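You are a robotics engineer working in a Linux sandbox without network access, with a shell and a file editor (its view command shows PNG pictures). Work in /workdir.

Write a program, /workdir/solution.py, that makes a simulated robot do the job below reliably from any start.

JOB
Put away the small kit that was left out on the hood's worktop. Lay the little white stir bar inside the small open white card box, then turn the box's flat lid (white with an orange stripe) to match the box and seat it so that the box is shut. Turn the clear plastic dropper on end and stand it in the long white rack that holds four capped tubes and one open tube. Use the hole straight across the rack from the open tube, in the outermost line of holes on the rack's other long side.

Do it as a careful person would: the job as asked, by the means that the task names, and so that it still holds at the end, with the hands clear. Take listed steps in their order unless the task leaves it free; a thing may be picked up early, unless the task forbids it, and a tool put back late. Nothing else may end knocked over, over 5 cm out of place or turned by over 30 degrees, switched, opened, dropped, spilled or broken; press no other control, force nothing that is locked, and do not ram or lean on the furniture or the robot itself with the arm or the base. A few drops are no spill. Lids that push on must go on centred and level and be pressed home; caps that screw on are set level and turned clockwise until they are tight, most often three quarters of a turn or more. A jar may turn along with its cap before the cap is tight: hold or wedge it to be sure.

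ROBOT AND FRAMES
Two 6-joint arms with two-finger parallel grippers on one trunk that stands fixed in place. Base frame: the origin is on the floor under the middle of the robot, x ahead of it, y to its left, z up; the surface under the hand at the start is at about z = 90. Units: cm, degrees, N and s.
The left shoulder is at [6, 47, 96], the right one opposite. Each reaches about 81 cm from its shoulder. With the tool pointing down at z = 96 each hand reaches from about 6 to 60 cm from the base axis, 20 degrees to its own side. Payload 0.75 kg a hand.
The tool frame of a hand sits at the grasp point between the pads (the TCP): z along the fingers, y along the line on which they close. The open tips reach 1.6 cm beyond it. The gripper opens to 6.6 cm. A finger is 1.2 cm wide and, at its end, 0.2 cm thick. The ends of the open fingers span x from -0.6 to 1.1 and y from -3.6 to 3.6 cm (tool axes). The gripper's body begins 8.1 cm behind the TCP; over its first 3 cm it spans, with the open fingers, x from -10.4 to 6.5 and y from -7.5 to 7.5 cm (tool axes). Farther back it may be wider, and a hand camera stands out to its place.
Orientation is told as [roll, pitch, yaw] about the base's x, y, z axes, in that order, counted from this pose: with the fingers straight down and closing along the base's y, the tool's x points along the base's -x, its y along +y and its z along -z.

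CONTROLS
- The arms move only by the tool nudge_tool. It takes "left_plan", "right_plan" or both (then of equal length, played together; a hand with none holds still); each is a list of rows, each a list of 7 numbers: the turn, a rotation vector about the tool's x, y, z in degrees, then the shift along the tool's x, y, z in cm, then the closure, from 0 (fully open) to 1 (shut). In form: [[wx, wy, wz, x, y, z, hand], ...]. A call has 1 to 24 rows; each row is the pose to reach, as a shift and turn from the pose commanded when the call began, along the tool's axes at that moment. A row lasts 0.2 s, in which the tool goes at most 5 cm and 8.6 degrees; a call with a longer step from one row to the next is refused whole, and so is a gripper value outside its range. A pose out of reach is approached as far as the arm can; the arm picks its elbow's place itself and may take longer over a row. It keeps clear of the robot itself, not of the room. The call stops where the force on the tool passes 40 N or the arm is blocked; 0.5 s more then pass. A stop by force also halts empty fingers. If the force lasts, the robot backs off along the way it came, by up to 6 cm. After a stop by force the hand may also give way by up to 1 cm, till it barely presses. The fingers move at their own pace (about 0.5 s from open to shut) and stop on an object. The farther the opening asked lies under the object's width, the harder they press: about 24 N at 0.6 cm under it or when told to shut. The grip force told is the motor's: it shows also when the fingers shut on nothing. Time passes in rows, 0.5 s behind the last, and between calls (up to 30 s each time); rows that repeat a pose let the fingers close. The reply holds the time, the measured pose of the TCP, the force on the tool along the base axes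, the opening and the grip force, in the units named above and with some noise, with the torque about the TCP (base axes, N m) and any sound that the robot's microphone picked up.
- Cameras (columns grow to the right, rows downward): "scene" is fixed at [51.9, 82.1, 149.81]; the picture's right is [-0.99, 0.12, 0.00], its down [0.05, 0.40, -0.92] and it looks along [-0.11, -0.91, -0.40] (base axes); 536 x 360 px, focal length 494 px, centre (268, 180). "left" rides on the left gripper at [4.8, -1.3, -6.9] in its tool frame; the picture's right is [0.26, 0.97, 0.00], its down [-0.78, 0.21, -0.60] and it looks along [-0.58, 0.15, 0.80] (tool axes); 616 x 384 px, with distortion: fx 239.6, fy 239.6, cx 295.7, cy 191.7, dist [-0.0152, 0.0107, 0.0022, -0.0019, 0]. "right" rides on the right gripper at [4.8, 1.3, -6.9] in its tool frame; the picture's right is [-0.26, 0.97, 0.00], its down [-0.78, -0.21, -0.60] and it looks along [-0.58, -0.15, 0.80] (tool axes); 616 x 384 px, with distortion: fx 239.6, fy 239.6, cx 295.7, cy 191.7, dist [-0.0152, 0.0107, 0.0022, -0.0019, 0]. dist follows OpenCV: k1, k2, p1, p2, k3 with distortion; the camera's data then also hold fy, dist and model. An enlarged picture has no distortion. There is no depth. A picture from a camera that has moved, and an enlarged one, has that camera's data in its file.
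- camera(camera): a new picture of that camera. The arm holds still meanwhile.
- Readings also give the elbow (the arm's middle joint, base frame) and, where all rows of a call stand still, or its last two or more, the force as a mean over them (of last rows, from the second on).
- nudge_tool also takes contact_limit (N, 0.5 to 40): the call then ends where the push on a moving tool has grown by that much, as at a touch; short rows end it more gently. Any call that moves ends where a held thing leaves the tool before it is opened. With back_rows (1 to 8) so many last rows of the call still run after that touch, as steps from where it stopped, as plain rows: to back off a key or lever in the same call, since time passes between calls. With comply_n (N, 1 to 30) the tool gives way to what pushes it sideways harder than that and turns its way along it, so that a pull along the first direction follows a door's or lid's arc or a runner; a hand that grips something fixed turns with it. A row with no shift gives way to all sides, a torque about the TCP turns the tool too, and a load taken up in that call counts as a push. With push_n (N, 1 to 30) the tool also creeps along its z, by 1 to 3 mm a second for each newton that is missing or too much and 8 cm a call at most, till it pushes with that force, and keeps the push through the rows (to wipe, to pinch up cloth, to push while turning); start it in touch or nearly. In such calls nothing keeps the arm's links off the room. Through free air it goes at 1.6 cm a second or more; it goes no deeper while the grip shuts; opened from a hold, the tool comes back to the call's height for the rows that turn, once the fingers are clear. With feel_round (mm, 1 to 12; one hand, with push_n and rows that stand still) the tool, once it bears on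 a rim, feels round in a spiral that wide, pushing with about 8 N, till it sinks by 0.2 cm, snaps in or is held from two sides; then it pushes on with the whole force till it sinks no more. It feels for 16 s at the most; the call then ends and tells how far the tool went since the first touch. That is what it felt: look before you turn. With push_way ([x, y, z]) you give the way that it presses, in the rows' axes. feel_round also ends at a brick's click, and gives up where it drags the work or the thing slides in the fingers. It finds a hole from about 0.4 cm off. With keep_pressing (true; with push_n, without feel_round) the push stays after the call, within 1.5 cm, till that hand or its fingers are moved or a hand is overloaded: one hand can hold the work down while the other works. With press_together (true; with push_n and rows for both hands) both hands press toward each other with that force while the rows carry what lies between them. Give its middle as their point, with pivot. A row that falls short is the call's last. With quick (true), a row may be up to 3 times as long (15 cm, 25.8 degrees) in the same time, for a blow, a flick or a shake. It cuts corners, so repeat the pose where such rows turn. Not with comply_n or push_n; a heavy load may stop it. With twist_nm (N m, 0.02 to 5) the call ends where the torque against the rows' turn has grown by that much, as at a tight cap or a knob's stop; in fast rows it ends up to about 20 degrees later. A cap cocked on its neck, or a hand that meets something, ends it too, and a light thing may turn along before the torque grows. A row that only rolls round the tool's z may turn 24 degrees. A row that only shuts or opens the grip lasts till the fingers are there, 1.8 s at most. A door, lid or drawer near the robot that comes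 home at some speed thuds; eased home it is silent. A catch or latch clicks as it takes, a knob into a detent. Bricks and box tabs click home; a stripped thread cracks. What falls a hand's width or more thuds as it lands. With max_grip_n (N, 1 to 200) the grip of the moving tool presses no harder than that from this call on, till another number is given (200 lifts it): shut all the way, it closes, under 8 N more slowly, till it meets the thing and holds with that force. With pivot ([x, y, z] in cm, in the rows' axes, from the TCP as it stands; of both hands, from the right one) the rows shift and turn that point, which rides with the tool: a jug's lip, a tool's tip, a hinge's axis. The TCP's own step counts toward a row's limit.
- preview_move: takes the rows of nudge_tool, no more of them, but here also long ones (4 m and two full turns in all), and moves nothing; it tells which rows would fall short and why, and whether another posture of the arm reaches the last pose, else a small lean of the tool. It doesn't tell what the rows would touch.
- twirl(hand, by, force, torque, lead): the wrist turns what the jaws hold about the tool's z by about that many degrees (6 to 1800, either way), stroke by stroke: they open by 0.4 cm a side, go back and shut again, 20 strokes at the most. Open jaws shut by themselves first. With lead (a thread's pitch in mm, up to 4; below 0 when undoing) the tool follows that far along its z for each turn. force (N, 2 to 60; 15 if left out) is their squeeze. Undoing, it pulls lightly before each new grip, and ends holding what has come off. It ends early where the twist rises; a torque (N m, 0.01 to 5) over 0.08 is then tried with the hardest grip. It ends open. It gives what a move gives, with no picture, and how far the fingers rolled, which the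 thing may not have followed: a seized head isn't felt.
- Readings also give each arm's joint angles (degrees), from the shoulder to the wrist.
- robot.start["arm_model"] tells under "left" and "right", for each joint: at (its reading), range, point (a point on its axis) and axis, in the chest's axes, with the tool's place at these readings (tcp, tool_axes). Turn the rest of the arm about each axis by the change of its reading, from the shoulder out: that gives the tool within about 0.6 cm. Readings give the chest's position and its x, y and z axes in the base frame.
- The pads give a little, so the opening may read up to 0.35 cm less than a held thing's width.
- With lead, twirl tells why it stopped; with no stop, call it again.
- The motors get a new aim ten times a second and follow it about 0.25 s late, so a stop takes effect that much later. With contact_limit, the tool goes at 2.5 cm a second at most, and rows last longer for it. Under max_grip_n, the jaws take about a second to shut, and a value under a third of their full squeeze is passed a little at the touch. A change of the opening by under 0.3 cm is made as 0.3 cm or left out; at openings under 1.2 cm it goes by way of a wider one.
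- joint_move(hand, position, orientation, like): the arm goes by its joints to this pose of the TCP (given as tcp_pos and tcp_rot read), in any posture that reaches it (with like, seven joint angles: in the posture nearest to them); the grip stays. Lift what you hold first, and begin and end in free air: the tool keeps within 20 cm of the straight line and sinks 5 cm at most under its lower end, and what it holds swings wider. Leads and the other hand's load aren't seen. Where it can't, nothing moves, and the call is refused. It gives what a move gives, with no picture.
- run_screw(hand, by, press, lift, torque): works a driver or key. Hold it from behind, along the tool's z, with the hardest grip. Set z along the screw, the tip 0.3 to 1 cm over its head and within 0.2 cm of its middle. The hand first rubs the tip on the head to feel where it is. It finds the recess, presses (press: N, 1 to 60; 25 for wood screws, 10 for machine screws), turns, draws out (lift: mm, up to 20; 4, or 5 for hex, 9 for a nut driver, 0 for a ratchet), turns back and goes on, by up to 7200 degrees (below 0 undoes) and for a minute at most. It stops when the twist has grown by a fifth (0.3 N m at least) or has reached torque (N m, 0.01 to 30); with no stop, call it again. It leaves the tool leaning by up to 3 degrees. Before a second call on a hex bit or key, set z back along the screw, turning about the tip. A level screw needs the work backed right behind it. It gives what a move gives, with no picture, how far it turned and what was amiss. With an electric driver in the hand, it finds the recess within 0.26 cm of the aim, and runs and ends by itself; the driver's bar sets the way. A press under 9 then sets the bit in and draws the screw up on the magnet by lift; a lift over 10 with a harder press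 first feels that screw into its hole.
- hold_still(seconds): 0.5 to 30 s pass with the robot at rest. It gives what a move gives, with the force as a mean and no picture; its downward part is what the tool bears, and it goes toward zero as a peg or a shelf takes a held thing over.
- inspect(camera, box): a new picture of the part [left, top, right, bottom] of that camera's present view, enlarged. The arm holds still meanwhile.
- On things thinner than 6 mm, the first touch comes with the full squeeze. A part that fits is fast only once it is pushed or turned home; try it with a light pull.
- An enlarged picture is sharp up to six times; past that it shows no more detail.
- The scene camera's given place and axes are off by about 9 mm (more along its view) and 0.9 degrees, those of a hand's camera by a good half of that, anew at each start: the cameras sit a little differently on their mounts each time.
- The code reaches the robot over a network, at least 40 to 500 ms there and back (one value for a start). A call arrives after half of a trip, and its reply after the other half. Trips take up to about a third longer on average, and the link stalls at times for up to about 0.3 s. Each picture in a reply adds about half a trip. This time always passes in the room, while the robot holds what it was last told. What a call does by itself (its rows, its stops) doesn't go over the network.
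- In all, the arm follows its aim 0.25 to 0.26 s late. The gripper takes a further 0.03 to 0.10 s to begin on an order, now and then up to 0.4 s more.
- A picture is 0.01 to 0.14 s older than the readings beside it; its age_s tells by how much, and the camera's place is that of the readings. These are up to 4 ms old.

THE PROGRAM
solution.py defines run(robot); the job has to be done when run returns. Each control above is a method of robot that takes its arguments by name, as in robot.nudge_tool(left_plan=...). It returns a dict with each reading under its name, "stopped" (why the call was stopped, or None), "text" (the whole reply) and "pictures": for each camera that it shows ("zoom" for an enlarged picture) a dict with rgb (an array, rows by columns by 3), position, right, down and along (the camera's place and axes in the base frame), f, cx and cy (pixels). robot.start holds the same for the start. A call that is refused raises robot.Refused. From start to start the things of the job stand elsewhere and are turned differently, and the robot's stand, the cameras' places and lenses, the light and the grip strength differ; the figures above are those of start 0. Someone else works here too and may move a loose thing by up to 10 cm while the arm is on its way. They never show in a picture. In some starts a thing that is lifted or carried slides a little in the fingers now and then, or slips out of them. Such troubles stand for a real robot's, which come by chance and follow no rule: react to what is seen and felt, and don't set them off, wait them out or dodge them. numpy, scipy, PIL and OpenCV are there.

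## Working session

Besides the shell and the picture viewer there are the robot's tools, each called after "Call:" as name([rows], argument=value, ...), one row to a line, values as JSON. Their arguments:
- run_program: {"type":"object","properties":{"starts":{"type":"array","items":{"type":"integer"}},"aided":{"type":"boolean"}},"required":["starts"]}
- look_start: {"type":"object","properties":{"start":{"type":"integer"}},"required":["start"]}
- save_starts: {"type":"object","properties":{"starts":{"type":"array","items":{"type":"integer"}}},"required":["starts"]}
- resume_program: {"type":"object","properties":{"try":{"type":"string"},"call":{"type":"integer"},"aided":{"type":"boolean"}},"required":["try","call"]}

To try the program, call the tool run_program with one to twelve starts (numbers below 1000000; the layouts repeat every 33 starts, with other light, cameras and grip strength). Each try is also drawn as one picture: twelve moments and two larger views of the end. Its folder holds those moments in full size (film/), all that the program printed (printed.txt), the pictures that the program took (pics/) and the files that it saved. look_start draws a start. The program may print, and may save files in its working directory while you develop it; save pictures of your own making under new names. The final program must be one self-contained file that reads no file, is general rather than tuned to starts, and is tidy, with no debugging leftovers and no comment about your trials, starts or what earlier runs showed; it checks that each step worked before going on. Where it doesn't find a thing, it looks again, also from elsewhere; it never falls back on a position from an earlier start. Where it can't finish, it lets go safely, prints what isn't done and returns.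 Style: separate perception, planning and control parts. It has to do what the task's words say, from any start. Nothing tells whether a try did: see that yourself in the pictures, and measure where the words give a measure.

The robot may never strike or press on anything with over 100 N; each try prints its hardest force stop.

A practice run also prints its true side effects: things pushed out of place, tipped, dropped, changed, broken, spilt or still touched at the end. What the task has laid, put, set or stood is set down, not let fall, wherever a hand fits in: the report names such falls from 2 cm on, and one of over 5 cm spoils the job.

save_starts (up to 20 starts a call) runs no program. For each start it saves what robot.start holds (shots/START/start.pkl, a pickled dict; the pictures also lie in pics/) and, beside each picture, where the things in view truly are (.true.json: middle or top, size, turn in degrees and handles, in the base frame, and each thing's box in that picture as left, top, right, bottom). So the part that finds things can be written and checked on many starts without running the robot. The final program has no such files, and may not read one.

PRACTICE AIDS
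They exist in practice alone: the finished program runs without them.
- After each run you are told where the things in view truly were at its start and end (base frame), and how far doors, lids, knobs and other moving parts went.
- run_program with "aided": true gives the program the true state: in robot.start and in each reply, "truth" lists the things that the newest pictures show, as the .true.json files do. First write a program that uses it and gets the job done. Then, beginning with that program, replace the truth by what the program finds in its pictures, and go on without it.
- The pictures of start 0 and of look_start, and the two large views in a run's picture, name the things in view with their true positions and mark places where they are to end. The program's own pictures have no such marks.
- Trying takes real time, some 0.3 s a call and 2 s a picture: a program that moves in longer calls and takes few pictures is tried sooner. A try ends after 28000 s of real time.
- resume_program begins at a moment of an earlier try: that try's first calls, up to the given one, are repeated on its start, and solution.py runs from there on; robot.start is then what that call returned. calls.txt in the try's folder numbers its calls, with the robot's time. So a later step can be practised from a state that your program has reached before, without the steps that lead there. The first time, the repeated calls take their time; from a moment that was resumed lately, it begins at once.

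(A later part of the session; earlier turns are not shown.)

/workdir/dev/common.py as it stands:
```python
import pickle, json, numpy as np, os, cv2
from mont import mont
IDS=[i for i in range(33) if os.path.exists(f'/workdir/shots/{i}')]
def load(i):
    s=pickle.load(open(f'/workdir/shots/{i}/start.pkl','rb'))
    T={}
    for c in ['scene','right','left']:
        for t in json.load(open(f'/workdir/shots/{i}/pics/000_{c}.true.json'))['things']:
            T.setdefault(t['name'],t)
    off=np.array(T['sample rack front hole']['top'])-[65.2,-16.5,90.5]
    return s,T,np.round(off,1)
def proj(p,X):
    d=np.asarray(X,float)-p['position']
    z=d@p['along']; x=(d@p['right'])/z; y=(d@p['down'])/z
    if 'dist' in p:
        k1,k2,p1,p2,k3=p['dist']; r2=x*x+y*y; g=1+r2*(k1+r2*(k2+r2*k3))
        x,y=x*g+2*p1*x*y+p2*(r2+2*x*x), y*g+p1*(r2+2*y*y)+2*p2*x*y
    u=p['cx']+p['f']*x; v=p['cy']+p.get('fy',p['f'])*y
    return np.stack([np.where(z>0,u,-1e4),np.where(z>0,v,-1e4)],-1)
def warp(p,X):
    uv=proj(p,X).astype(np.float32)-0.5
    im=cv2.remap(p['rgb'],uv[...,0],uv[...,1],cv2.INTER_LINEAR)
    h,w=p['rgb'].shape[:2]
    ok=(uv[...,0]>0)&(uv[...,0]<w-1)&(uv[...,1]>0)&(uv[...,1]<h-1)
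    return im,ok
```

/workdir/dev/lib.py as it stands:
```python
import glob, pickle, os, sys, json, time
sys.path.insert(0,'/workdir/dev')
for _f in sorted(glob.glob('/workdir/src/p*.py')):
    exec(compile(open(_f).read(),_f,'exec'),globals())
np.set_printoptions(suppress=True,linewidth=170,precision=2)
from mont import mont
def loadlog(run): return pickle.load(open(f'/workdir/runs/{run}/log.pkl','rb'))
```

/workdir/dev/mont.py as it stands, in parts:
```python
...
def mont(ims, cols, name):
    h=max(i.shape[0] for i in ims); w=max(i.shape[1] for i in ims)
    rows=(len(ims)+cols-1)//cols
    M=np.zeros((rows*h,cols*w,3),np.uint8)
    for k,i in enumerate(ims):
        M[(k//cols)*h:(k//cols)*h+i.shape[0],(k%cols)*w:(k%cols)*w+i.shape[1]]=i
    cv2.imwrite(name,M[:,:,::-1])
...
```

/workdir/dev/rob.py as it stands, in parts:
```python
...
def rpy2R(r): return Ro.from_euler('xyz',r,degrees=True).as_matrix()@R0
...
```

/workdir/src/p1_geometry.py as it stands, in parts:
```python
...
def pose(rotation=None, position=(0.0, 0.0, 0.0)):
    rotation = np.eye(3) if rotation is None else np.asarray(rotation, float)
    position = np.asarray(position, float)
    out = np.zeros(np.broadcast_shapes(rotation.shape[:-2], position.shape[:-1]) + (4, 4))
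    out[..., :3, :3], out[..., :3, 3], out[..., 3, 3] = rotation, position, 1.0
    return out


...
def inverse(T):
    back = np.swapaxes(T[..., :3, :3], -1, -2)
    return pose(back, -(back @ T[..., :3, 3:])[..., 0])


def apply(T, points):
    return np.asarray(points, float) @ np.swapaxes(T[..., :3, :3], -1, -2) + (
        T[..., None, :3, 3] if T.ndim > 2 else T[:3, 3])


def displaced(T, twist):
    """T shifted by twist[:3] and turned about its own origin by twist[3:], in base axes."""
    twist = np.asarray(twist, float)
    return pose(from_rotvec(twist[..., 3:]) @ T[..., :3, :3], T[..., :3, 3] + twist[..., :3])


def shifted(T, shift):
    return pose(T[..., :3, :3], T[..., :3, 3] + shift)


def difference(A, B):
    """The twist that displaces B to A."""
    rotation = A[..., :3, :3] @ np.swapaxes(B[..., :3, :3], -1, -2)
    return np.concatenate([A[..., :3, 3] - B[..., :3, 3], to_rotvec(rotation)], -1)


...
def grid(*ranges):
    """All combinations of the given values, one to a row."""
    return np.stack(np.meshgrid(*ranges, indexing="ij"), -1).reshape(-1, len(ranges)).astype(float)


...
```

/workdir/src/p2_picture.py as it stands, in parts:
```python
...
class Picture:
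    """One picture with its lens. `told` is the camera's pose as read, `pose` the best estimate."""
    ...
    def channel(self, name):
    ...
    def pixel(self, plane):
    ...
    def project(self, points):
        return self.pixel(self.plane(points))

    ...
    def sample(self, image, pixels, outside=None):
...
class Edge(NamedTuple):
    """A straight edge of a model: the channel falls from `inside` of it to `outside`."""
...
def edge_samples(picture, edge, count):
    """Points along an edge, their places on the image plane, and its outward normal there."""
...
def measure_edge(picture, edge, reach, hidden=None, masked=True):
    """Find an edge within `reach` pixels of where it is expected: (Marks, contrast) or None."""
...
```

View /workdir/start0/pics/000_scene.png

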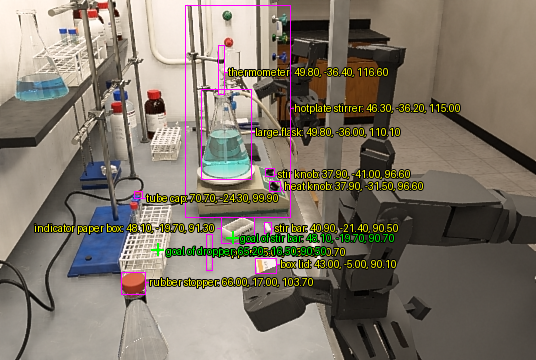

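```bash
cd /workdir; cat dev/sfm.py dev/mont.py dev/mm.py dev/fing.py dev/model.py dev/scenecal.py; ls runs/005_start12/pics | head -40; python3 -c "
import sys; sys.path.insert(0,'dev')
from lib import *
for r in ['004_start0','005_start6','005_start12','005_start15']:
    L=loadlog(r)
    print(r,[(i,n[0]+str(k.get('camera',''))[:1]) for i,(n,k,_) in enumerate(L) if n in('camera','inspect')])
"
```

```text
from common import *
from rob import *
import sys
from scipy.optimize import least_squares
from scipy.sparse import lil_matrix, coo_matrix
from scipy.sparse.linalg import spsolve
import scipy.sparse as sp
def views(run,h='right'):
    L=pickle.load(open(f'/workdir/runs/{run}/log.pkl','rb')); V=[]; last=None
    for i,(n,k,r) in enumerate(L):
        if 't' in r: last=r
        if h in r['pictures']: V.append(dict(i=i,p=r['pictures'][h],q=np.array(last[h+'_joint angles'])[J],w=last[h+'_width'],R=rpy2R(last[h+'_tcp_rot']),t=np.array(last[h+'_tcp_pos']),F=last[h+'_force']))
    return L,V
def norm(p,uv):
    K=np.array([[p['f'],0,p['cx']],[0,p.get('fy',p['f']),p['cy']],[0,0,1]])
    return cv2.undistortPoints(np.asarray(uv,np.float64).reshape(-1,1,2),K,p.get('dist',np.zeros(5))).reshape(-1,2)
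def camR(p): return Ro.from_matrix(np.stack([p['right'],p['down'],p['along']],1)).as_matrix()
def ba(Rs,ts,X,obs,R0s,t0s,its=15,sp_t=1.0,sp_r=4.,anch=None,sig=0.3/240):
    ci,pi,xy=obs; n=len(Rs); m=len(X); lam=1e-4
    for it in range(its):
        d=np.einsum('nij,ni->nj',Rs[ci],X[pi]-ts[ci]); z=d[:,2:]; r=(d[:,:2]/z-xy)/sig
        e=np.linalg.norm(r,axis=1); c=max(1.5,40*0.6**it); w=1/np.sqrt(1+(e/c)**2); w[z[:,0]<2]=0
        D=np.zeros((len(r),2,3)); D[:,0,0]=D[:,1,1]=1/z[:,0]; D[:,:,2]=-d[:,:2]/z**2; D*= (w/sig)[:,None,None]
        JX=np.einsum('nab,ncb->nac',D,Rs[ci]); v=X[pi]-ts[ci]
        Jr=np.cross(JX,v[:,None,:])
        Jc=np.concatenate([-JX,Jr,JX],2); rows=np.arange(2*len(r)).reshape(-1,2,1)+np.zeros((1,1,9),int)
        cols=np.concatenate([ci[:,None]*6+np.arange(6),6*n+pi[:,None]*3+np.arange(3)],1)[:,None,:]+np.zeros((1,2,1),int)
        A=coo_matrix((Jc.ravel(),(rows.ravel(),cols.ravel())),shape=(2*len(r),6*n+3*m)).tocsr()
        H=(A.T@A); g=A.T@(r*w[:,None]).ravel()
        pw=np.r_[np.tile([1/sp_t**2]*3+[1/np.radians(sp_r)**2]*3,n),np.zeros(3*m)]
        pr=np.r_[np.concatenate([np.r_[ts[i]-t0s[i],np.radians(lg(Rs[i]@R0s[i].T))] for i in range(n)]),np.zeros(3*m)]
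        if anch:
            for k,(P,s) in anch.items(): pw[6*n+3*k:6*n+3*k+3]=1/np.array(s)**2; pr[6*n+3*k:6*n+3*k+3]=X[k]-P
        H=(H+sp.diags(pw+1e-2)).tocsc(); g=g+pw*pr
        dx=-spsolve(H,g,permc_spec='MMD_AT_PLUS_A')
        for i in range(n): ts[i]+=dx[6*i:6*i+3]; Rs[i]=rv(np.degrees(dx[6*i+3:6*i+6]))@Rs[i]
        X+=dx[6*n:].reshape(-1,3)
    print('ba median px',np.median(e)*sig*240,'inl',np.mean(e<3),len(e))
    return e
def stripe(p):
    im=p['rgb'].astype(float); o=(im[...,0]-im[...,2]); m=((o>90)&(im[...,0]>200)&(im[...,1]>110)).astype(np.uint8)
    n,lab,st,c=cv2.connectedComponentsWithStats(m)
    if n<2: return None
    k=1+np.argmax(st[1:,4]); 
    if st[k,4]<80: return None
    mk=lab==k; ring=cv2.dilate(mk.astype(np.uint8),np.ones((7,7)))>0
    if im[ring].sum(1).min()<300 or ring[0].any() or ring[-1].any() or ring[:,0].any() or ring[:,-1].any(): return None
    o=np.clip((o-np.median(o[ring&~mk]))/(np.median(o[mk])-np.median(o[ring&~mk])),0,1)*ring
    v,u=np.nonzero(o>0.15); return np.c_[u,v]+.5,o[v,u]
def run(name,h='right'):
    L,V=views(name,h); sift=cv2.SIFT_create(3000,contrastThreshold=0.012)
    V=[v for v in V]
    for v in V:
        g=cv2.cvtColor(v['p']['rgb'],cv2.COLOR_RGB2GRAY); dark=cv2.morphologyEx((g<60).astype(np.uint8),cv2.MORPH_OPEN,np.ones((15,15)))
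        mask=1-cv2.dilate(dark,np.ones((13,13)))
        k,d=sift.detectAndCompute(cv2.resize(g,None,fx=2,fy=2,interpolation=cv2.INTER_CUBIC),cv2.resize(mask,None,fx=2,fy=2))
        v['xy']=norm(v['p'],(np.array([a.pt for a in k])+.25)/2); d=np.sqrt(d/d.sum(1,keepdims=True)); v['d']=d
    par={}
    def find(a):
        while par.setdefault(a,a)!=a: a=par[a]
        return a
    bf=cv2.BFMatcher()
    for a in range(len(V)):
        for b in range(a):
            M=[m for m,n in bf.knnMatch(V[a]['d'],V[b]['d'],2) if m.distance<.75*n.distance]
            if len(M)<25: continue
            x=V[a]['xy'][[m.queryIdx for m in M]]; y=V[b]['xy'][[m.trainIdx for m in M]]
            E,inl=cv2.findEssentialMat(x,y,np.eye(3),cv2.RANSAC,.999,1/240)
            if inl is None or inl.sum()<25: continue
            for m,o in zip(M,inl[:,0]):
                if o: par[find((a,m.queryIdx))]=find((b,m.trainIdx))
    tr={}
    for k in par: tr.setdefault(find(k),[]).append(k)
    Rs=np.array([camR(v['p']) for v in V]); ts=np.array([v['p']['position'] for v in V],float)
    X=[];ci=[];pi=[];xy=[]
    for t in tr.values():
        if len(t)<3 or len({a for a,_ in t})<len(t): continue
        A=np.zeros((3,3));b=np.zeros(3)
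        for a,k in t:
            d=Rs[a]@np.r_[V[a]['xy'][k],1]; d/=np.linalg.norm(d); P=np.eye(3)-np.outer(d,d); A+=P; b+=P@ts[a]
        if np.linalg.eigvalsh(A)[0]<0.01: continue
        P=np.linalg.solve(A,b)
        if min((P-ts[a])@Rs[a][:,2] for a,k in t)<6: continue
        for a,k in t: ci.append(a);pi.append(len(X));xy.append(V[a]['xy'][k])
        X.append(P)
    X=np.array(X); obs=(np.array(ci),np.array(pi),np.array(xy)); R0s=Rs.copy(); t0s=ts.copy()
    e=ba(Rs,ts,X,obs,R0s,t0s,20)
    print(np.bincount(obs[0][e<3],minlength=len(V)))
    pickle.dump((Rs,ts,X,obs,e),open(f'/workdir/runs/{name}/sfm.pkl','wb'))
if __name__=='__main__': run(*sys.argv[1:])
import pickle, numpy as np, os, cv2, sys
def mont(ims, cols, name):
    h=max(i.shape[0] for i in ims); w=max(i.shape[1] for i in ims)
    rows=(len(ims)+cols-1)//cols
    M=np.zeros((rows*h,cols*w,3),np.uint8)
    for k,i in enumerate(ims):
        M[(k//cols)*h:(k//cols)*h+i.shape[0],(k%cols)*w:(k%cols)*w+i.shape[1]]=i
    cv2.imwrite(name,M[:,:,::-1])
if __name__=='__main__':
    ids=[i for i in range(33) if os.path.exists(f'shots/{i}')]
    for c in ['scene','right']:
        for k in range(0,len(ids),12):
            ims=[]
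            for i in ids[k:k+12]:
                s=pickle.load(open(f'shots/{i}/start.pkl','rb'))
                im=s['pictures'][c]['rgb'].copy()
                cv2.putText(im,str(i),(5,25),0,0.8,(255,0,0),2)
                ims.append(im)
            mont(ims,3,f'tmp/m_{c}_{k//12}.png')
import sys, cv2, numpy as np, os
sys.path.insert(0,'/workdir/dev')
from mont import mont
out=sys.argv[1]; cols=int(sys.argv[2])
ims=[]
for f in sys.argv[3:]:
    im=cv2.imread(f)[:,:,::-1].copy()
    cv2.putText(im,os.path.basename(f)[:-4],(5,18),0,0.55,(255,0,0),2)
    ims.append(im)
mont(ims,cols,out)
from lib import *
from common import load, IDS
ims=[]
for run in ('005_start6','005_start12','005_start15'):
    L=loadlog(run)
    for i,(n,k,r) in enumerate(L):
        if 't' in r: last=r
        if n=='inspect' and k['box']==[150,60,450,250] and last['right_width']<5: ims.append(r['pictures']['zoom']['rgb'].astype(float)**.7*255**.3)
mont([i.astype(np.uint8) for i in ims[2:]],2,'/workdir/tmp/a.png')
L=box((32,4,90),(34,6,170))+box((34.4,-43.9,90),(58.2,-28.5,97.5))+cyl((49.8,-36),6.4,100,114,2)+cyl((49.8,-36),2,114,120.3)+cyl((57,-36),.6,90,140)+box((64,-28,90),(72,-5,96))+cyl((66,17),3.3,90,105,1.8)+box((27,-60,90),(34,60,91))
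from common import *
from scipy.optimize import least_squares
from scipy.spatial.transform import Rotation as Ro
def boxpts(c,s,yaw):
    a=np.radians(yaw); R=np.array([[np.cos(a),-np.sin(a),0],[np.sin(a),np.cos(a),0],[0,0,1]])
    P=np.array([[i,j,k] for i in(-.5,.5) for j in(-.5,.5) for k in(-.5,.5)])*s
    return P@R.T+c
def adj(p,x):
    q=dict(p); R=Ro.from_rotvec(np.radians(x[3:6])).as_matrix()
    q['position']=p['position']+x[:3]
    for k in('right','down','along'): q[k]=R@p[k]
    return q
def cal(i):
    s,T,off=load(i); p=s['pictures']['scene']
    th=[t for t in json.load(open(f'/workdir/shots/{i}/pics/000_scene.true.json'))['things'] if 'box' in t and t['name'] in('stir bar','indicator paper box','box lid','heat knob','stir knob','rubber stopper','tube cap','small beaker','mixer switch','battery balance tare key')]
    def res(x):
        q=adj(p,x); r=[]
        for t in th:
            b=np.array(t['box'],float); c=(b[:2]+b[2:])/2
            if t['name'] in('indicator paper box','box lid'):
                uv=proj(q,boxpts(np.array(t['centre']),t['size'],t['yaw'])); m=(uv.min(0)+uv.max(0))/2
            else: m=proj(q,t['centre'])
            r+=list((m-c)/0.5)
        return np.r_[r,x[:3]/0.7,x[3:]/0.6]
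    o=least_squares(res,np.zeros(6),loss='cauchy',f_scale=2)
    return adj(p,o.x),o,s,T,off
if __name__=='__main__':
    C={}
    for i in IDS:
        q,o,s,T,off=cal(i); C[i]=o.x
        print(i,np.round(o.x,2),len(o.fun)//2-3,np.round(np.median(abs(o.fun[:-6]))*.5,2))
    pickle.dump(C,open('/workdir/tmp/scenecal.pkl','wb'))
000_left.json
000_left.png
000_right.json
000_right.png
000_scene.json
000_scene.png
002_right.json
002_right.png
004_right.json
004_right.png
007_right.json
007_right.png
009_right.json
009_right.png
011_right.json
011_right.png
014_right.json
014_right.png
015_zoom.json
015_zoom.png
016_zoom.json
016_zoom.png
017_zoom.json
017_zoom.png
019_zoom.json
019_zoom.png
020_right.json
020_right.png
023_zoom.json
023_zoom.png
024_right.json
024_right.png
026_zoom.json
026_zoom.png
027_right.json
027_right.png
069_zoom.json
069_zoom.png
070_zoom.json
070_zoom.png
004_start0 [(2, 'cr'), (4, 'cr'), (6, 'cr'), (8, 'cr'), (10, 'cr'), (12, 'cr'), (14, 'cr'), (16, 'cr'), (18, 'cr'), (20, 'cr'), (22, 'cr'), (24, 'cr'), (26, 'cr'), (28, 'cr'), (30, 'cr'), (32, 'cr'), (34, 'cr'), (36, 'cr'), (38, 'cr'), (40, 'cr'), (42, 'cr'), (44, 'cr'), (46, 'cr'), (48, 'cr'), (50, 'cr'), (52, 'cr'), (54, 'cr'), (56, 'cr'), (58, 'cr'), (60, 'cr'), (62, 'cr'), (64, 'cr'), (66, 'cr'), (68, 'cr'), (70, 'cr'), (72, 'cr'), (74, 'cr'), (76, 'cr'), (78, 'cr'), (80, 'cr'), (82, 'cr'), (84, 'cr')]
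005_start6 [(2, 'cr'), (4, 'cr'), (6, 'cr'), (8, 'cr'), (10, 'cr'), (12, 'cr'), (14, 'cr'), (16, 'cr'), (18, 'cr'), (20, 'cr'), (22, 'cr'), (23, 'ir'), (24, 'ir'), (25, 'ir'), (27, 'ir'), (28, 'cr'), (30, 'ir'), (31, 'cr'), (33, 'ir'), (34, 'cr'), (68, 'is'), (69, 'is'), (71, 'is'), (72, 'is')]
005_start12 [(2, 'cr'), (4, 'cr'), (6, 'cr'), (8, 'cr'), (10, 'cr'), (12, 'cr'), (13, 'ir'), (14, 'ir'), (15, 'ir'), (17, 'ir'), (18, 'cr'), (20, 'ir'), (21, 'cr'), (23, 'ir'), (24, 'cr'), (58, 'is'), (59, 'is'), (61, 'is'), (62, 'is')]
005_start15 [(2, 'cr'), (4, 'cr'), (6, 'cr'), (8, 'cr'), (10, 'cr'), (12, 'cr'), (14, 'cr'), (16, 'cr'), (18, 'cr'), (20, 'cr'), (21, 'ir'), (22, 'ir'), (23, 'ir'), (25, 'ir'), (26, 'cr'), (28, 'ir'), (29, 'cr'), (31, 'ir'), (32, 'cr')]
```

```bash
cd /workdir; d=runs/005_start12/pics; python3 dev/mm.py tmp/a.png 3 $d/000_right.png $d/002_right.png $d/004_right.png $d/007_right.png $d/009_right.png $d/011_right.png $d/014_right.png $d/020_right.png $d/024_right.png; python3 -c "
import sys; sys.path.insert(0,'dev')
from lib import *
L=loadlog('005_start12')
for i in (13,14,17): print(L[i][1],{k:(v if k!='rgb' else v.shape) for k,v in L[i][2]['pictures']['zoom'].items()})
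print(L[12][2]['pictures']['right'].keys()); print(L[12][2].keys()); print(L[11][2]['text']); print(L[0][2]['truth'][:6])
"
```

```text
{'camera': 'right', 'box': [150, 60, 450, 250]} {'position': array([ 38.9 ,  -2.02, 108.93]), 'right': array([0.2 , 0.95, 0.22]), 'down': array([ 0.62, -0.3 ,  0.73]), 'along': array([ 0.76, -0.01, -0.65]), 'f': 480.7, 'cx': 297.9, 'cy': 267.6, 'age_s': 0.038, 'rgb': (385, 616, 3)}
{'camera': 'right', 'box': [240, 60, 360, 135]} {'position': array([ 38.9 ,  -2.02, 108.94]), 'right': array([0.2 , 0.95, 0.22]), 'down': array([ 0.62, -0.3 ,  0.73]), 'along': array([ 0.76, -0.01, -0.65]), 'f': 1212.3, 'cx': 284.9, 'cy': 672.6, 'age_s': 0.031, 'rgb': (385, 616, 3)}
{'camera': 'right', 'box': [150, 60, 450, 250]} {'position': array([ 38.89,  -2.01, 108.96]), 'right': array([0.2 , 0.95, 0.22]), 'down': array([ 0.62, -0.3 ,  0.73]), 'along': array([ 0.76, -0.01, -0.65]), 'f': 480.7, 'cx': 297.9, 'cy': 267.6, 'age_s': 0.045, 'rgb': (385, 616, 3)}
dict_keys(['position', 'right', 'down', 'along', 'f', 'cx', 'cy', 'fy', 'dist', 'model', 'age_s', 'rgb'])
dict_keys(['stopped', 'text', 'taken', 'truth', 'pictures'])
t: 12.2
left_tcp_pos: [27.56, 8.5, 111.17]
left_tcp_rot: [0.7, 0.3, -0.4]
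left_force: [2.7, -5.3, 3.5]
left_mean force: [2.74, -4.9, 3.51]
left_wrist_torque: [0.13, 0.09, 0.01]
left_width: 6.6
left_grip_force: 0.0
left_joint angles: [60.8, 19.8, 0.0, 52.9, 0.0, 108.1, 60.3]
left_elbow: [13.73, 33.2, 122.2]
right_tcp_pos: [45.25, -2.14, 103.32]
right_tcp_rot: [9.4, -14.2, 0.2]
right_force: [-11.0, -14.2, -9.8]
right_mean force: [-11.01, -13.98, -9.28]
right_wrist_torque: [0.29, -0.16, 0.08]
right_width: 6.6
right_grip_force: 0.0
right_joint angles: [50.4, 45.4, 0.0, 26.0, -4.6, 92.3, 48.0]
right_elbow: [22.29, -27.31, 112.8]
right joints allow a turn about the tool's z of: [120.0, -220.0]
chest position: [0.02, 0.01, 96.01]
chest axes: [[1.0, 0.0, 0.0], [0.0, 1.0, 0.0], [0.0, 0.0, 1.0]]
[{'name': 'stir bar', 'centre': [41.3, -9.5, 90.5], 'size': [3.8, 1.0, 1.0], 'yaw': -126.0, 'tilt': 0, 'foot_top_z': [90.0, 91.0]}, {'name': 'indicator paper box', 'centre': [47.0, -2.6, 91.3], 'size': [7.0, 4.0, 2.7], 'yaw': 23.0, 'tilt': 0, 'foot_top_z': [90.0, 92.7]}, {'name': 'dropper', 'centre': [55.0, -3.0, 90.7], 'size': [15.5, 1.3, 1.4], 'yaw': -90.0, 'tilt': 0, 'foot_top_z': [90.0, 91.4]}, {'name': 'sample rack front hole', 'top': [65.2, -6.5, 90.5], 'size': [1.7, 1.7], 'yaw': -92.0}, {'name': 'heat knob', 'centre': [37.9, -21.5, 96.6], 'handles': [[37.8, -21.5, 96.8]], 'moves': 'turns', 'axis': [0.49, 0.0, -0.87], 'pivot': [38.2, -21.5, 96.0], 'now': 0.0, 'shut_open': [0.0, 270.0]}, {'name': 'large flask', 'centre': [49.8, -26.0, 110.1], 'size': [12.8, 12.5, 20.5], 'yaw': -104.0, 'tilt': 0, 'foot_top_z': [99.9, 120.3]}]
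```

View /workdir/tmp/a.png

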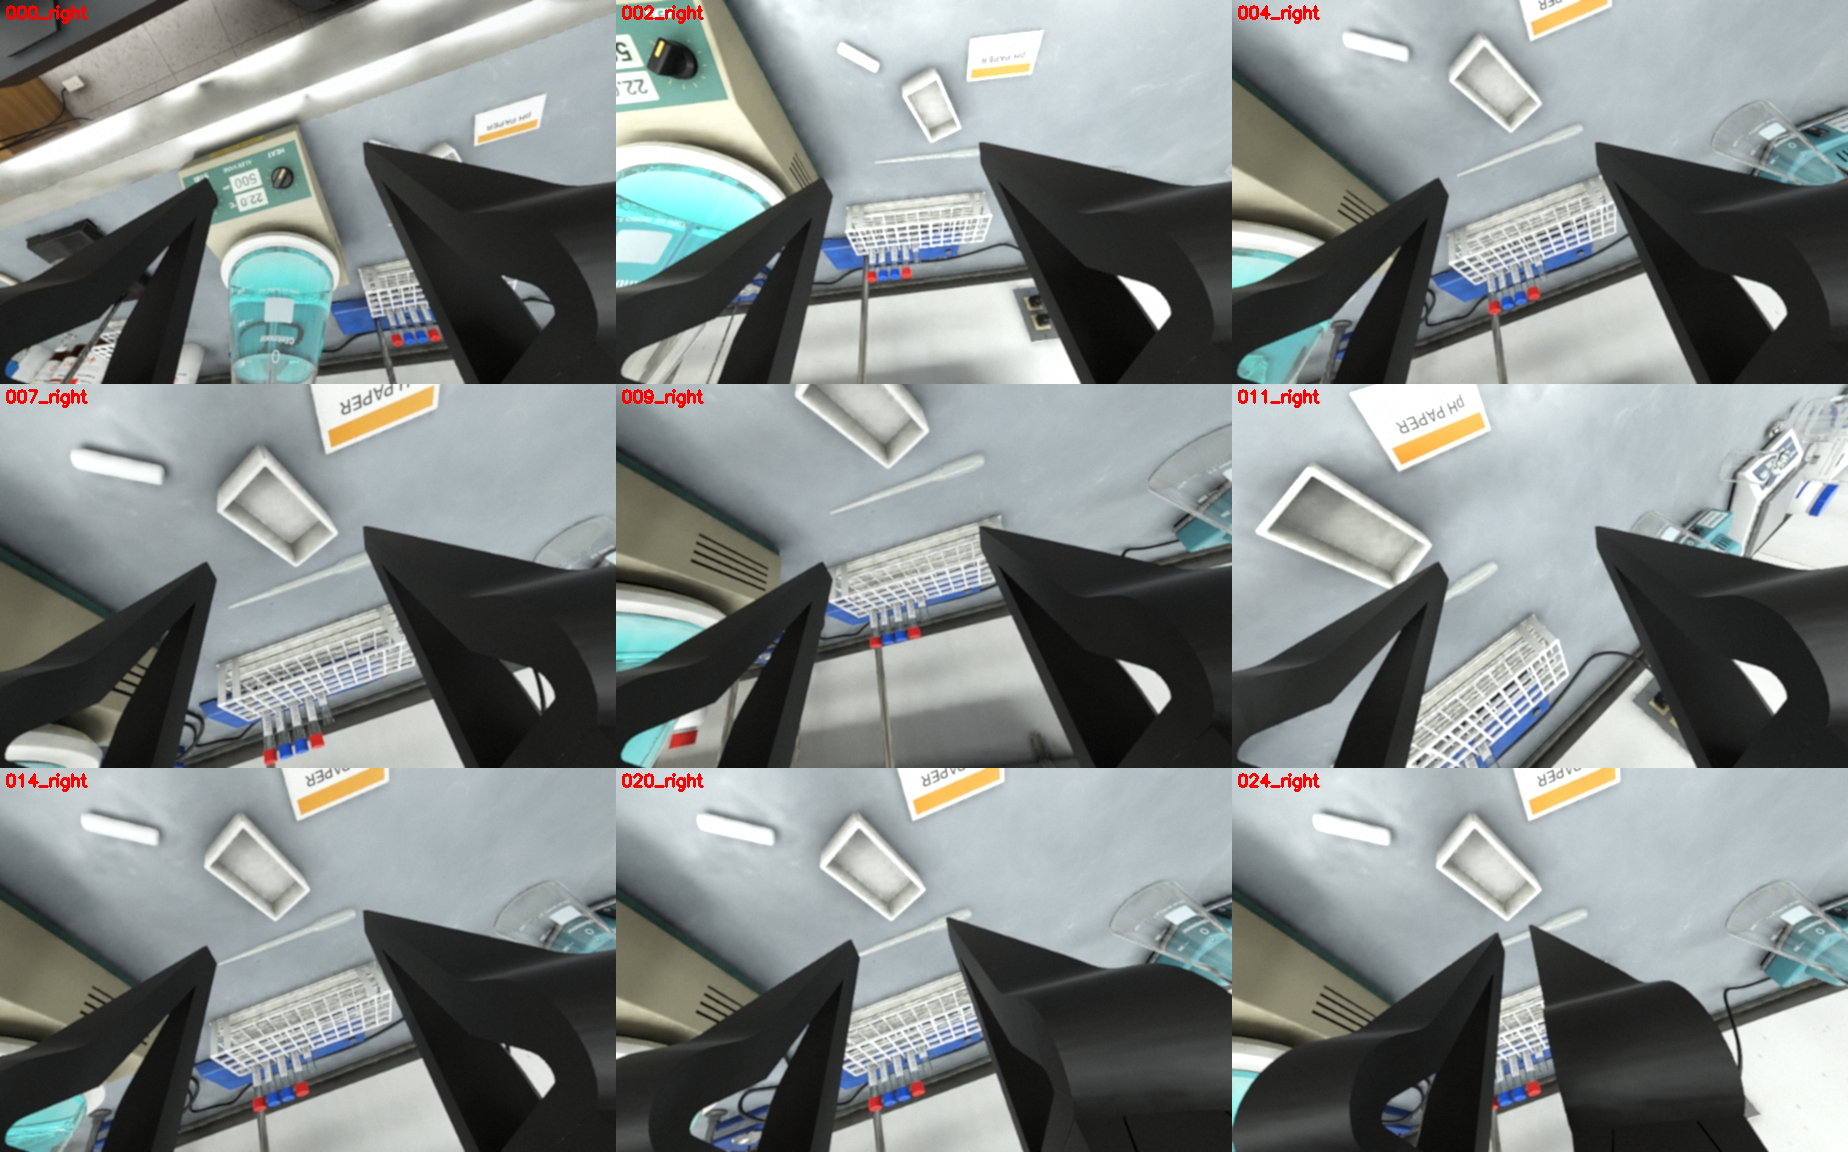

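```bash
cd /workdir; cat > dev/fing.py <<'E'
from lib import *
from common import load, IDS
ims=[]
for run in ('005_start12',):
    L=loadlog(run)
    for i,(n,k,r) in enumerate(L):
        if 't' in r: last=r
        if n=='inspect' and k['camera']=='right' and k['box'] in([150,60,450,250],[200,200,440,350]):
            p=Picture(r['pictures']['zoom']); w=last['right_width']
            from rob import rpy2R
            T=pose(rpy2R(last['right_tcp_rot']),last['right_tcp_pos'])
            print(w,(inverse(T)@p.told).round(3))
            im=cv2.resize((p.rgb**.55*255**.45).astype(np.uint8),None,fx=1.5,fy=1.5)
            for s in(-1,1):
                for x in(-.6,.6):
                    u=(p.project(apply(T,[x,s*w/2,1.6]))+.5)*1.5; cv2.circle(im,tuple(int(a) for a in u),3,(255,0,0),-1)
            ims.append(im)
mont(ims[:4],2,'/workdir/tmp/a.png')
E
python3 dev/fing.py
```

```text
6.6 [[-0.26 -0.78 -0.58  4.78]
 [ 0.97 -0.21 -0.15  1.28]
 [-0.   -0.6   0.8  -6.88]
 [ 0.    0.    0.    1.  ]]
6.6 [[-0.26 -0.78 -0.58  4.77]
 [ 0.97 -0.21 -0.15  1.29]
 [-0.   -0.6   0.8  -6.9 ]
 [ 0.    0.    0.    1.  ]]
4.0 [[-0.26 -0.78 -0.58  4.78]
 [ 0.97 -0.2  -0.15  1.28]
 [-0.   -0.6   0.8  -6.88]
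 [ 0.    0.    0.    1.  ]]
1.3 [[-0.26 -0.78 -0.58  4.78]
 [ 0.97 -0.2  -0.15  1.28]
 [-0.   -0.6   0.8  -6.88]
 [ 0.    0.    0.    1.  ]]
6.6 [[-0.26 -0.78 -0.58  4.76]
 [ 0.97 -0.2  -0.15  1.28]
 [-0.   -0.6   0.8  -6.9 ]
 [ 0.    0.    0.    1.  ]]
```

View /workdir/tmp/a.png

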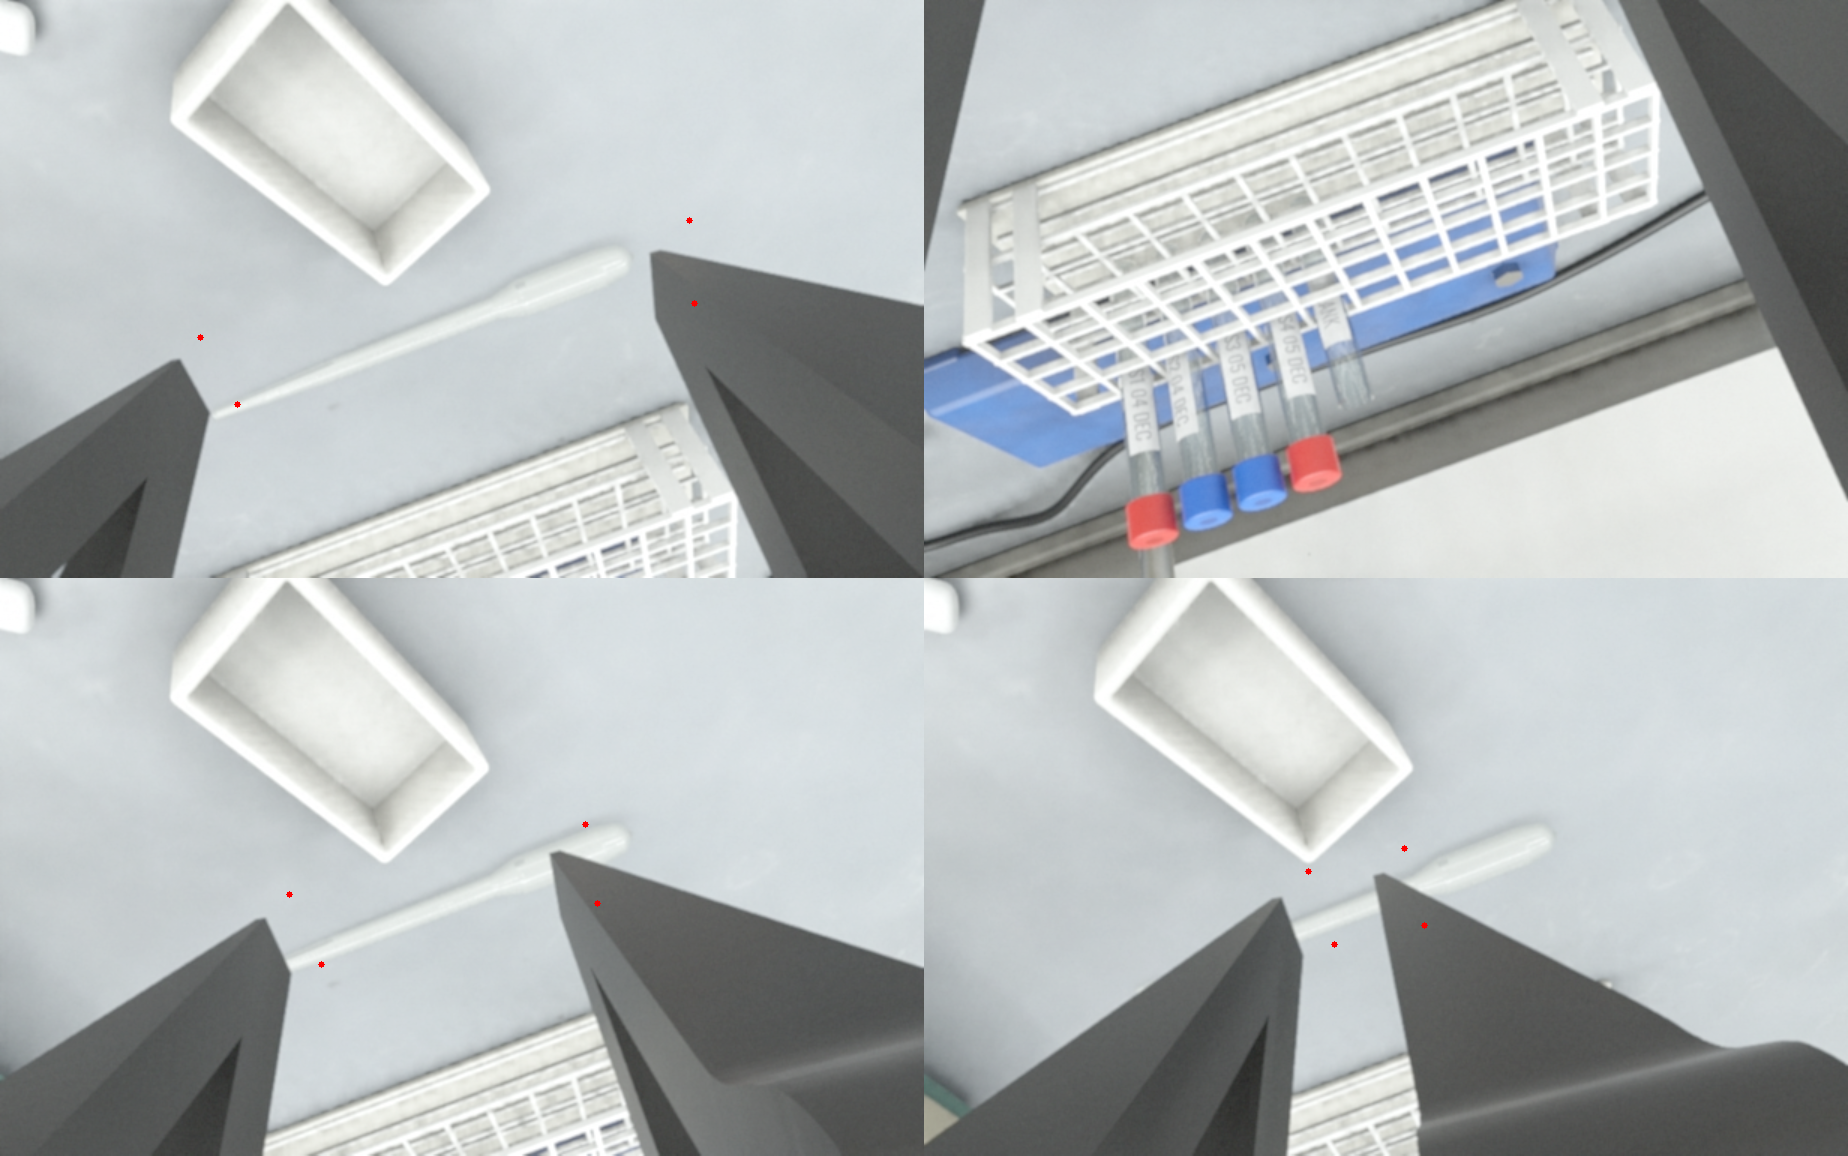

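```bash
cd /workdir; cat > dev/fing2.py <<'E'
from lib import *
from common import load, IDS
from rob import rpy2R
from scipy.optimize import least_squares
def mountof(side):
    Ms=[]
    for i in IDS:
        s=load(i)[0]; T=pose(rpy2R(s[side+'_tcp_rot']),s[side+'_tcp_pos']); Ms.append(inverse(T)@Picture(s['pictures'][side]).told)
    Ms=np.array(Ms); print(side,Ms.mean(0).round(4),Ms.std(0).round(4))
    return pose(Rotation.from_matrix(Ms[:,:3,:3]).mean().as_matrix(),Ms[:,:3,3].mean(0))
M0={s:mountof(s) for s in('left','right')}
groups=[]
for i in IDS:
    s=load(i)[0]
    for side in('left','right'):
        if side=='right' and i in(6,12,15): continue
        groups.append((side,[(Picture(s['pictures'][side]),s[side+'_width'])],i))
for run in('005_start6','005_start12','005_start15'):
    G=[]
    for n,k,r in loadlog(run):
        if 't' in r: last=r
        if n=='inspect' and k['camera']=='right' and k['box']==[150,60,450,250]: G.append((Picture(r['pictures']['zoom']),last['right_width']))
        if n=='camera' and last['right_width']<6: G.append((Picture(r['pictures']['right']),last['right_width']))
    groups.append(('right',G,run))
def edges(p,w,eye):
    xa,xa2,xb,xb2,zt,yi,xc,yc,xc2,yc2,yi2=p
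    E=[]
    for s in(-1,1):
        P=lambda x,y,z:np.array([x,s*(w/2+y),z])
        if s*eye[1]<w/2-0.15:
            E+=[Edge(P(xa,yi,zt),P(xa2,yi2,-2),np.array([1.,0,0]),slack=0.005),Edge(P(xa,yi,zt),P(xb,yi,zt),np.array([0,0,-1.]),slack=0.005)]
        elif s*eye[1]>w/2+0.15: E+=[Edge(P(xb,yi,zt),P(xb2,yi2,-2),np.array([0,s,0.]),slack=0.005)]
        E+=[Edge(P(xc,yc,zt),P(xc2,yc2,-1),np.array([-1.,0,0]),slack=0.005)]
    return E
def coarse(pic,E,reach):
    sh=grid(*[np.arange(-reach,reach+1,reach/30)]*2); sc=0
    for e in E:
        pts,pl,n=edge_samples(pic,e,12); d=2.5*n/240
        a,b=[pic.sample(np.log(pic.channel('bright')+20),pic.pixel(pl+k*d)+sh[:,None]) for k in(-1,1)]
        sc=sc+np.clip(a-b,0,0.7).sum(1)
    return sh[np.argmax(sc)]
p=np.array([-.6,-1.45,.6,1.45,1.6,0,.6,.2,1.3,1.1,0])
Ms=[M0[g[0]].copy() for g in groups]
for k,(side,G,_) in enumerate(groups):
    pic,w=G[0]; pic.pose=Ms[k]; d=coarse(pic,edges(p,w,Ms[k][:3,3]),45*pic.focal[0]/240)/pic.focal[0]*9.5
    Ms[k]=shifted(Ms[k],-Ms[k][:3,:2]@d)
for it,reach in enumerate((12,8,4,2.5,2)):
    D=[]
    for k,(side,G,_) in enumerate(groups):
        for pic,w in G:
            pic.pose=Ms[k]; eye=Ms[k][:3,3].copy()
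            for j,e in enumerate(edges(p,w,eye)):
                m=measure_edge(pic,e,reach*pic.focal[0]/240,masked=False)
                if m and m[1]>10: D.append((k,w,eye,j,(m[0].points-e.start)@(e.end-e.start)/np.sum((e.end-e.start)**2),m[0]))
    def res(x,full=False):
        pp=x[:11]; X=x[11:].reshape(-1,6); C=displaced(np.array([M0[g[0]] for g in groups]),X); r=[]
        for k,w,eye,j,t,m in D:
            e=edges(pp,w,eye)[j]; l=(e.start+t[:,None]*(e.end-e.start)-C[k][:3,3])@C[k][:3,:3]
            r.append(((l[:,:2]/l[:,2:]-m.seen)*m.normal).sum(1)/m.sigma)
        if full: return np.array(r)
        return np.r_[np.ravel(r),(X/[.35,.35,.35,.4,.4,.4]).ravel()*0.7,(pp[[0,4,5,10]]-[-.6,1.6,0,0])/[.3,.3,.3,.01]]
    x0=np.r_[p,difference(np.array(Ms),np.array([M0[g[0]] for g in groups])).ravel()]
    S=np.zeros((len(res(x0)),len(x0))); S[:,:11]=1
    for i,d in enumerate(D): S[2*i:2*i+2,11+6*d[0]:17+6*d[0]]=1
    S[2*len(D):-4,11:]=np.eye(len(x0)-11)
    o=least_squares(res,x0,jac_sparsity=S,loss='soft_l1',f_scale=2,max_nfev=25,x_scale='jac')
    p=o.x[:11]; X=o.x[11:].reshape(-1,6); Ms=list(displaced(np.array([M0[g[0]] for g in groups]),X)); r=res(o.x,True)
    print(len(D),p.round(3),'med',np.median(abs(r)),np.mean(abs(r)>3),X.mean(0),X.std(0))
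print(X[-3:]); print([ (groups[k][2],groups[k][0],sum(d[0]==k for d in D)) for k in range(len(groups)) if sum(d[0]==k for d in D)<6])
print(X[:,:3].round(2)[:20])
pickle.dump((p,M0,X),open('/workdir/tmp/fing.pkl','wb'))
E
time python3 dev/fing2.py
```

```text
left [[ 0.26 -0.78 -0.58  4.79]
 [ 0.97  0.21  0.15 -1.27]
 [-0.   -0.6   0.8  -6.89]
 [ 0.    0.    0.    1.  ]] [[0.   0.   0.   0.06]
 [0.   0.   0.   0.05]
 [0.   0.   0.   0.04]
 [0.   0.   0.   0.  ]]
right [[-0.26 -0.78 -0.58  4.77]
 [ 0.97 -0.21 -0.15  1.27]
 [-0.   -0.6   0.8  -6.88]
 [ 0.    0.    0.    1.  ]] [[0.   0.   0.   0.04]
 [0.   0.   0.   0.05]
 [0.   0.   0.   0.04]
 [0.   0.   0.   0.  ]]
429 [-0.33 -1.5   0.81  1.85  1.54  0.    0.65  0.15  1.21  1.15  0.29] med 0.7724128211922693 0.06060606060606061 [-0.17 -0.01 -0.26  0.04  0.04  0.01] [0.38 0.36 0.42 0.37 0.25 0.43]
455 [-0.27 -1.49  0.83  1.41  1.53  0.    0.72  0.19  1.24  1.27  0.33] med 0.38172690996684044 0.014285714285714285 [-0.1  -0.01 -0.2   0.02 -0.06 -0.02] [0.41 0.34 0.52 0.33 0.34 0.44]
458 [-0.2  -1.47  0.85  1.21  1.64  0.    0.79  0.19  1.33  1.33  0.35] med 0.33976563212317257 0.010917030567685589 [-0.03 -0.01 -0.08  0.01 -0.09 -0.02] [0.4  0.33 0.52 0.35 0.34 0.46]
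460 [-0.19 -1.43  0.8   0.64  1.6  -0.    0.8   0.19  1.33  1.31  0.34] med 0.32060179539871325 0.005434782608695652 [-0.03 -0.01 -0.11  0.01 -0.08  0.  ] [0.42 0.34 0.53 0.34 0.3  0.4 ]
463 [-0.18 -1.43  0.68  0.64  1.59 -0.    0.8   0.19  1.33  1.31  0.34] med 0.3397652567593559 0.0064794816414686825 [-0.03 -0.   -0.11  0.01 -0.06  0.01] [0.41 0.34 0.54 0.34 0.29 0.39]
[[ 0.2  -0.48  0.16  0.15  0.24  0.03]
 [ 0.48  0.52 -0.13  0.17  0.6  -0.55]
 [-0.58  0.07 -0.02  0.47  0.46  0.43]]
[(18, 'right', 4), (26, 'right', 5)]
[[-0.89  0.73  0.41]
 [ 0.13  0.23 -0.93]
 [-0.05  0.05 -0.26]
 [ 0.02 -0.04 -0.44]
 [ 0.3   0.08 -0.93]
 [ 0.11  0.12 -0.32]
 [ 0.42 -0.69  0.11]
 [ 0.46 -0.15 -0.12]
 [ 0.3  -0.17 -0.08]
 [-0.55 -0.19 -0.32]
 [ 0.09  0.29 -1.13]
 [ 0.2  -0.02 -1.  ]
 [ 0.17  0.08  0.05]
 [ 0.09 -0.61 -1.23]
 [-0.32 -0.15  0.44]
 [ 0.06 -0.24  0.56]
 [ 0.03 -0.2  -0.42]
 [-0.09  0.39  0.66]
 [-0.2   0.33  0.33]
 [-0.17 -0.16  0.27]]
real	0m37.093s
user	0m35.250s
sys	0m1.055s
```

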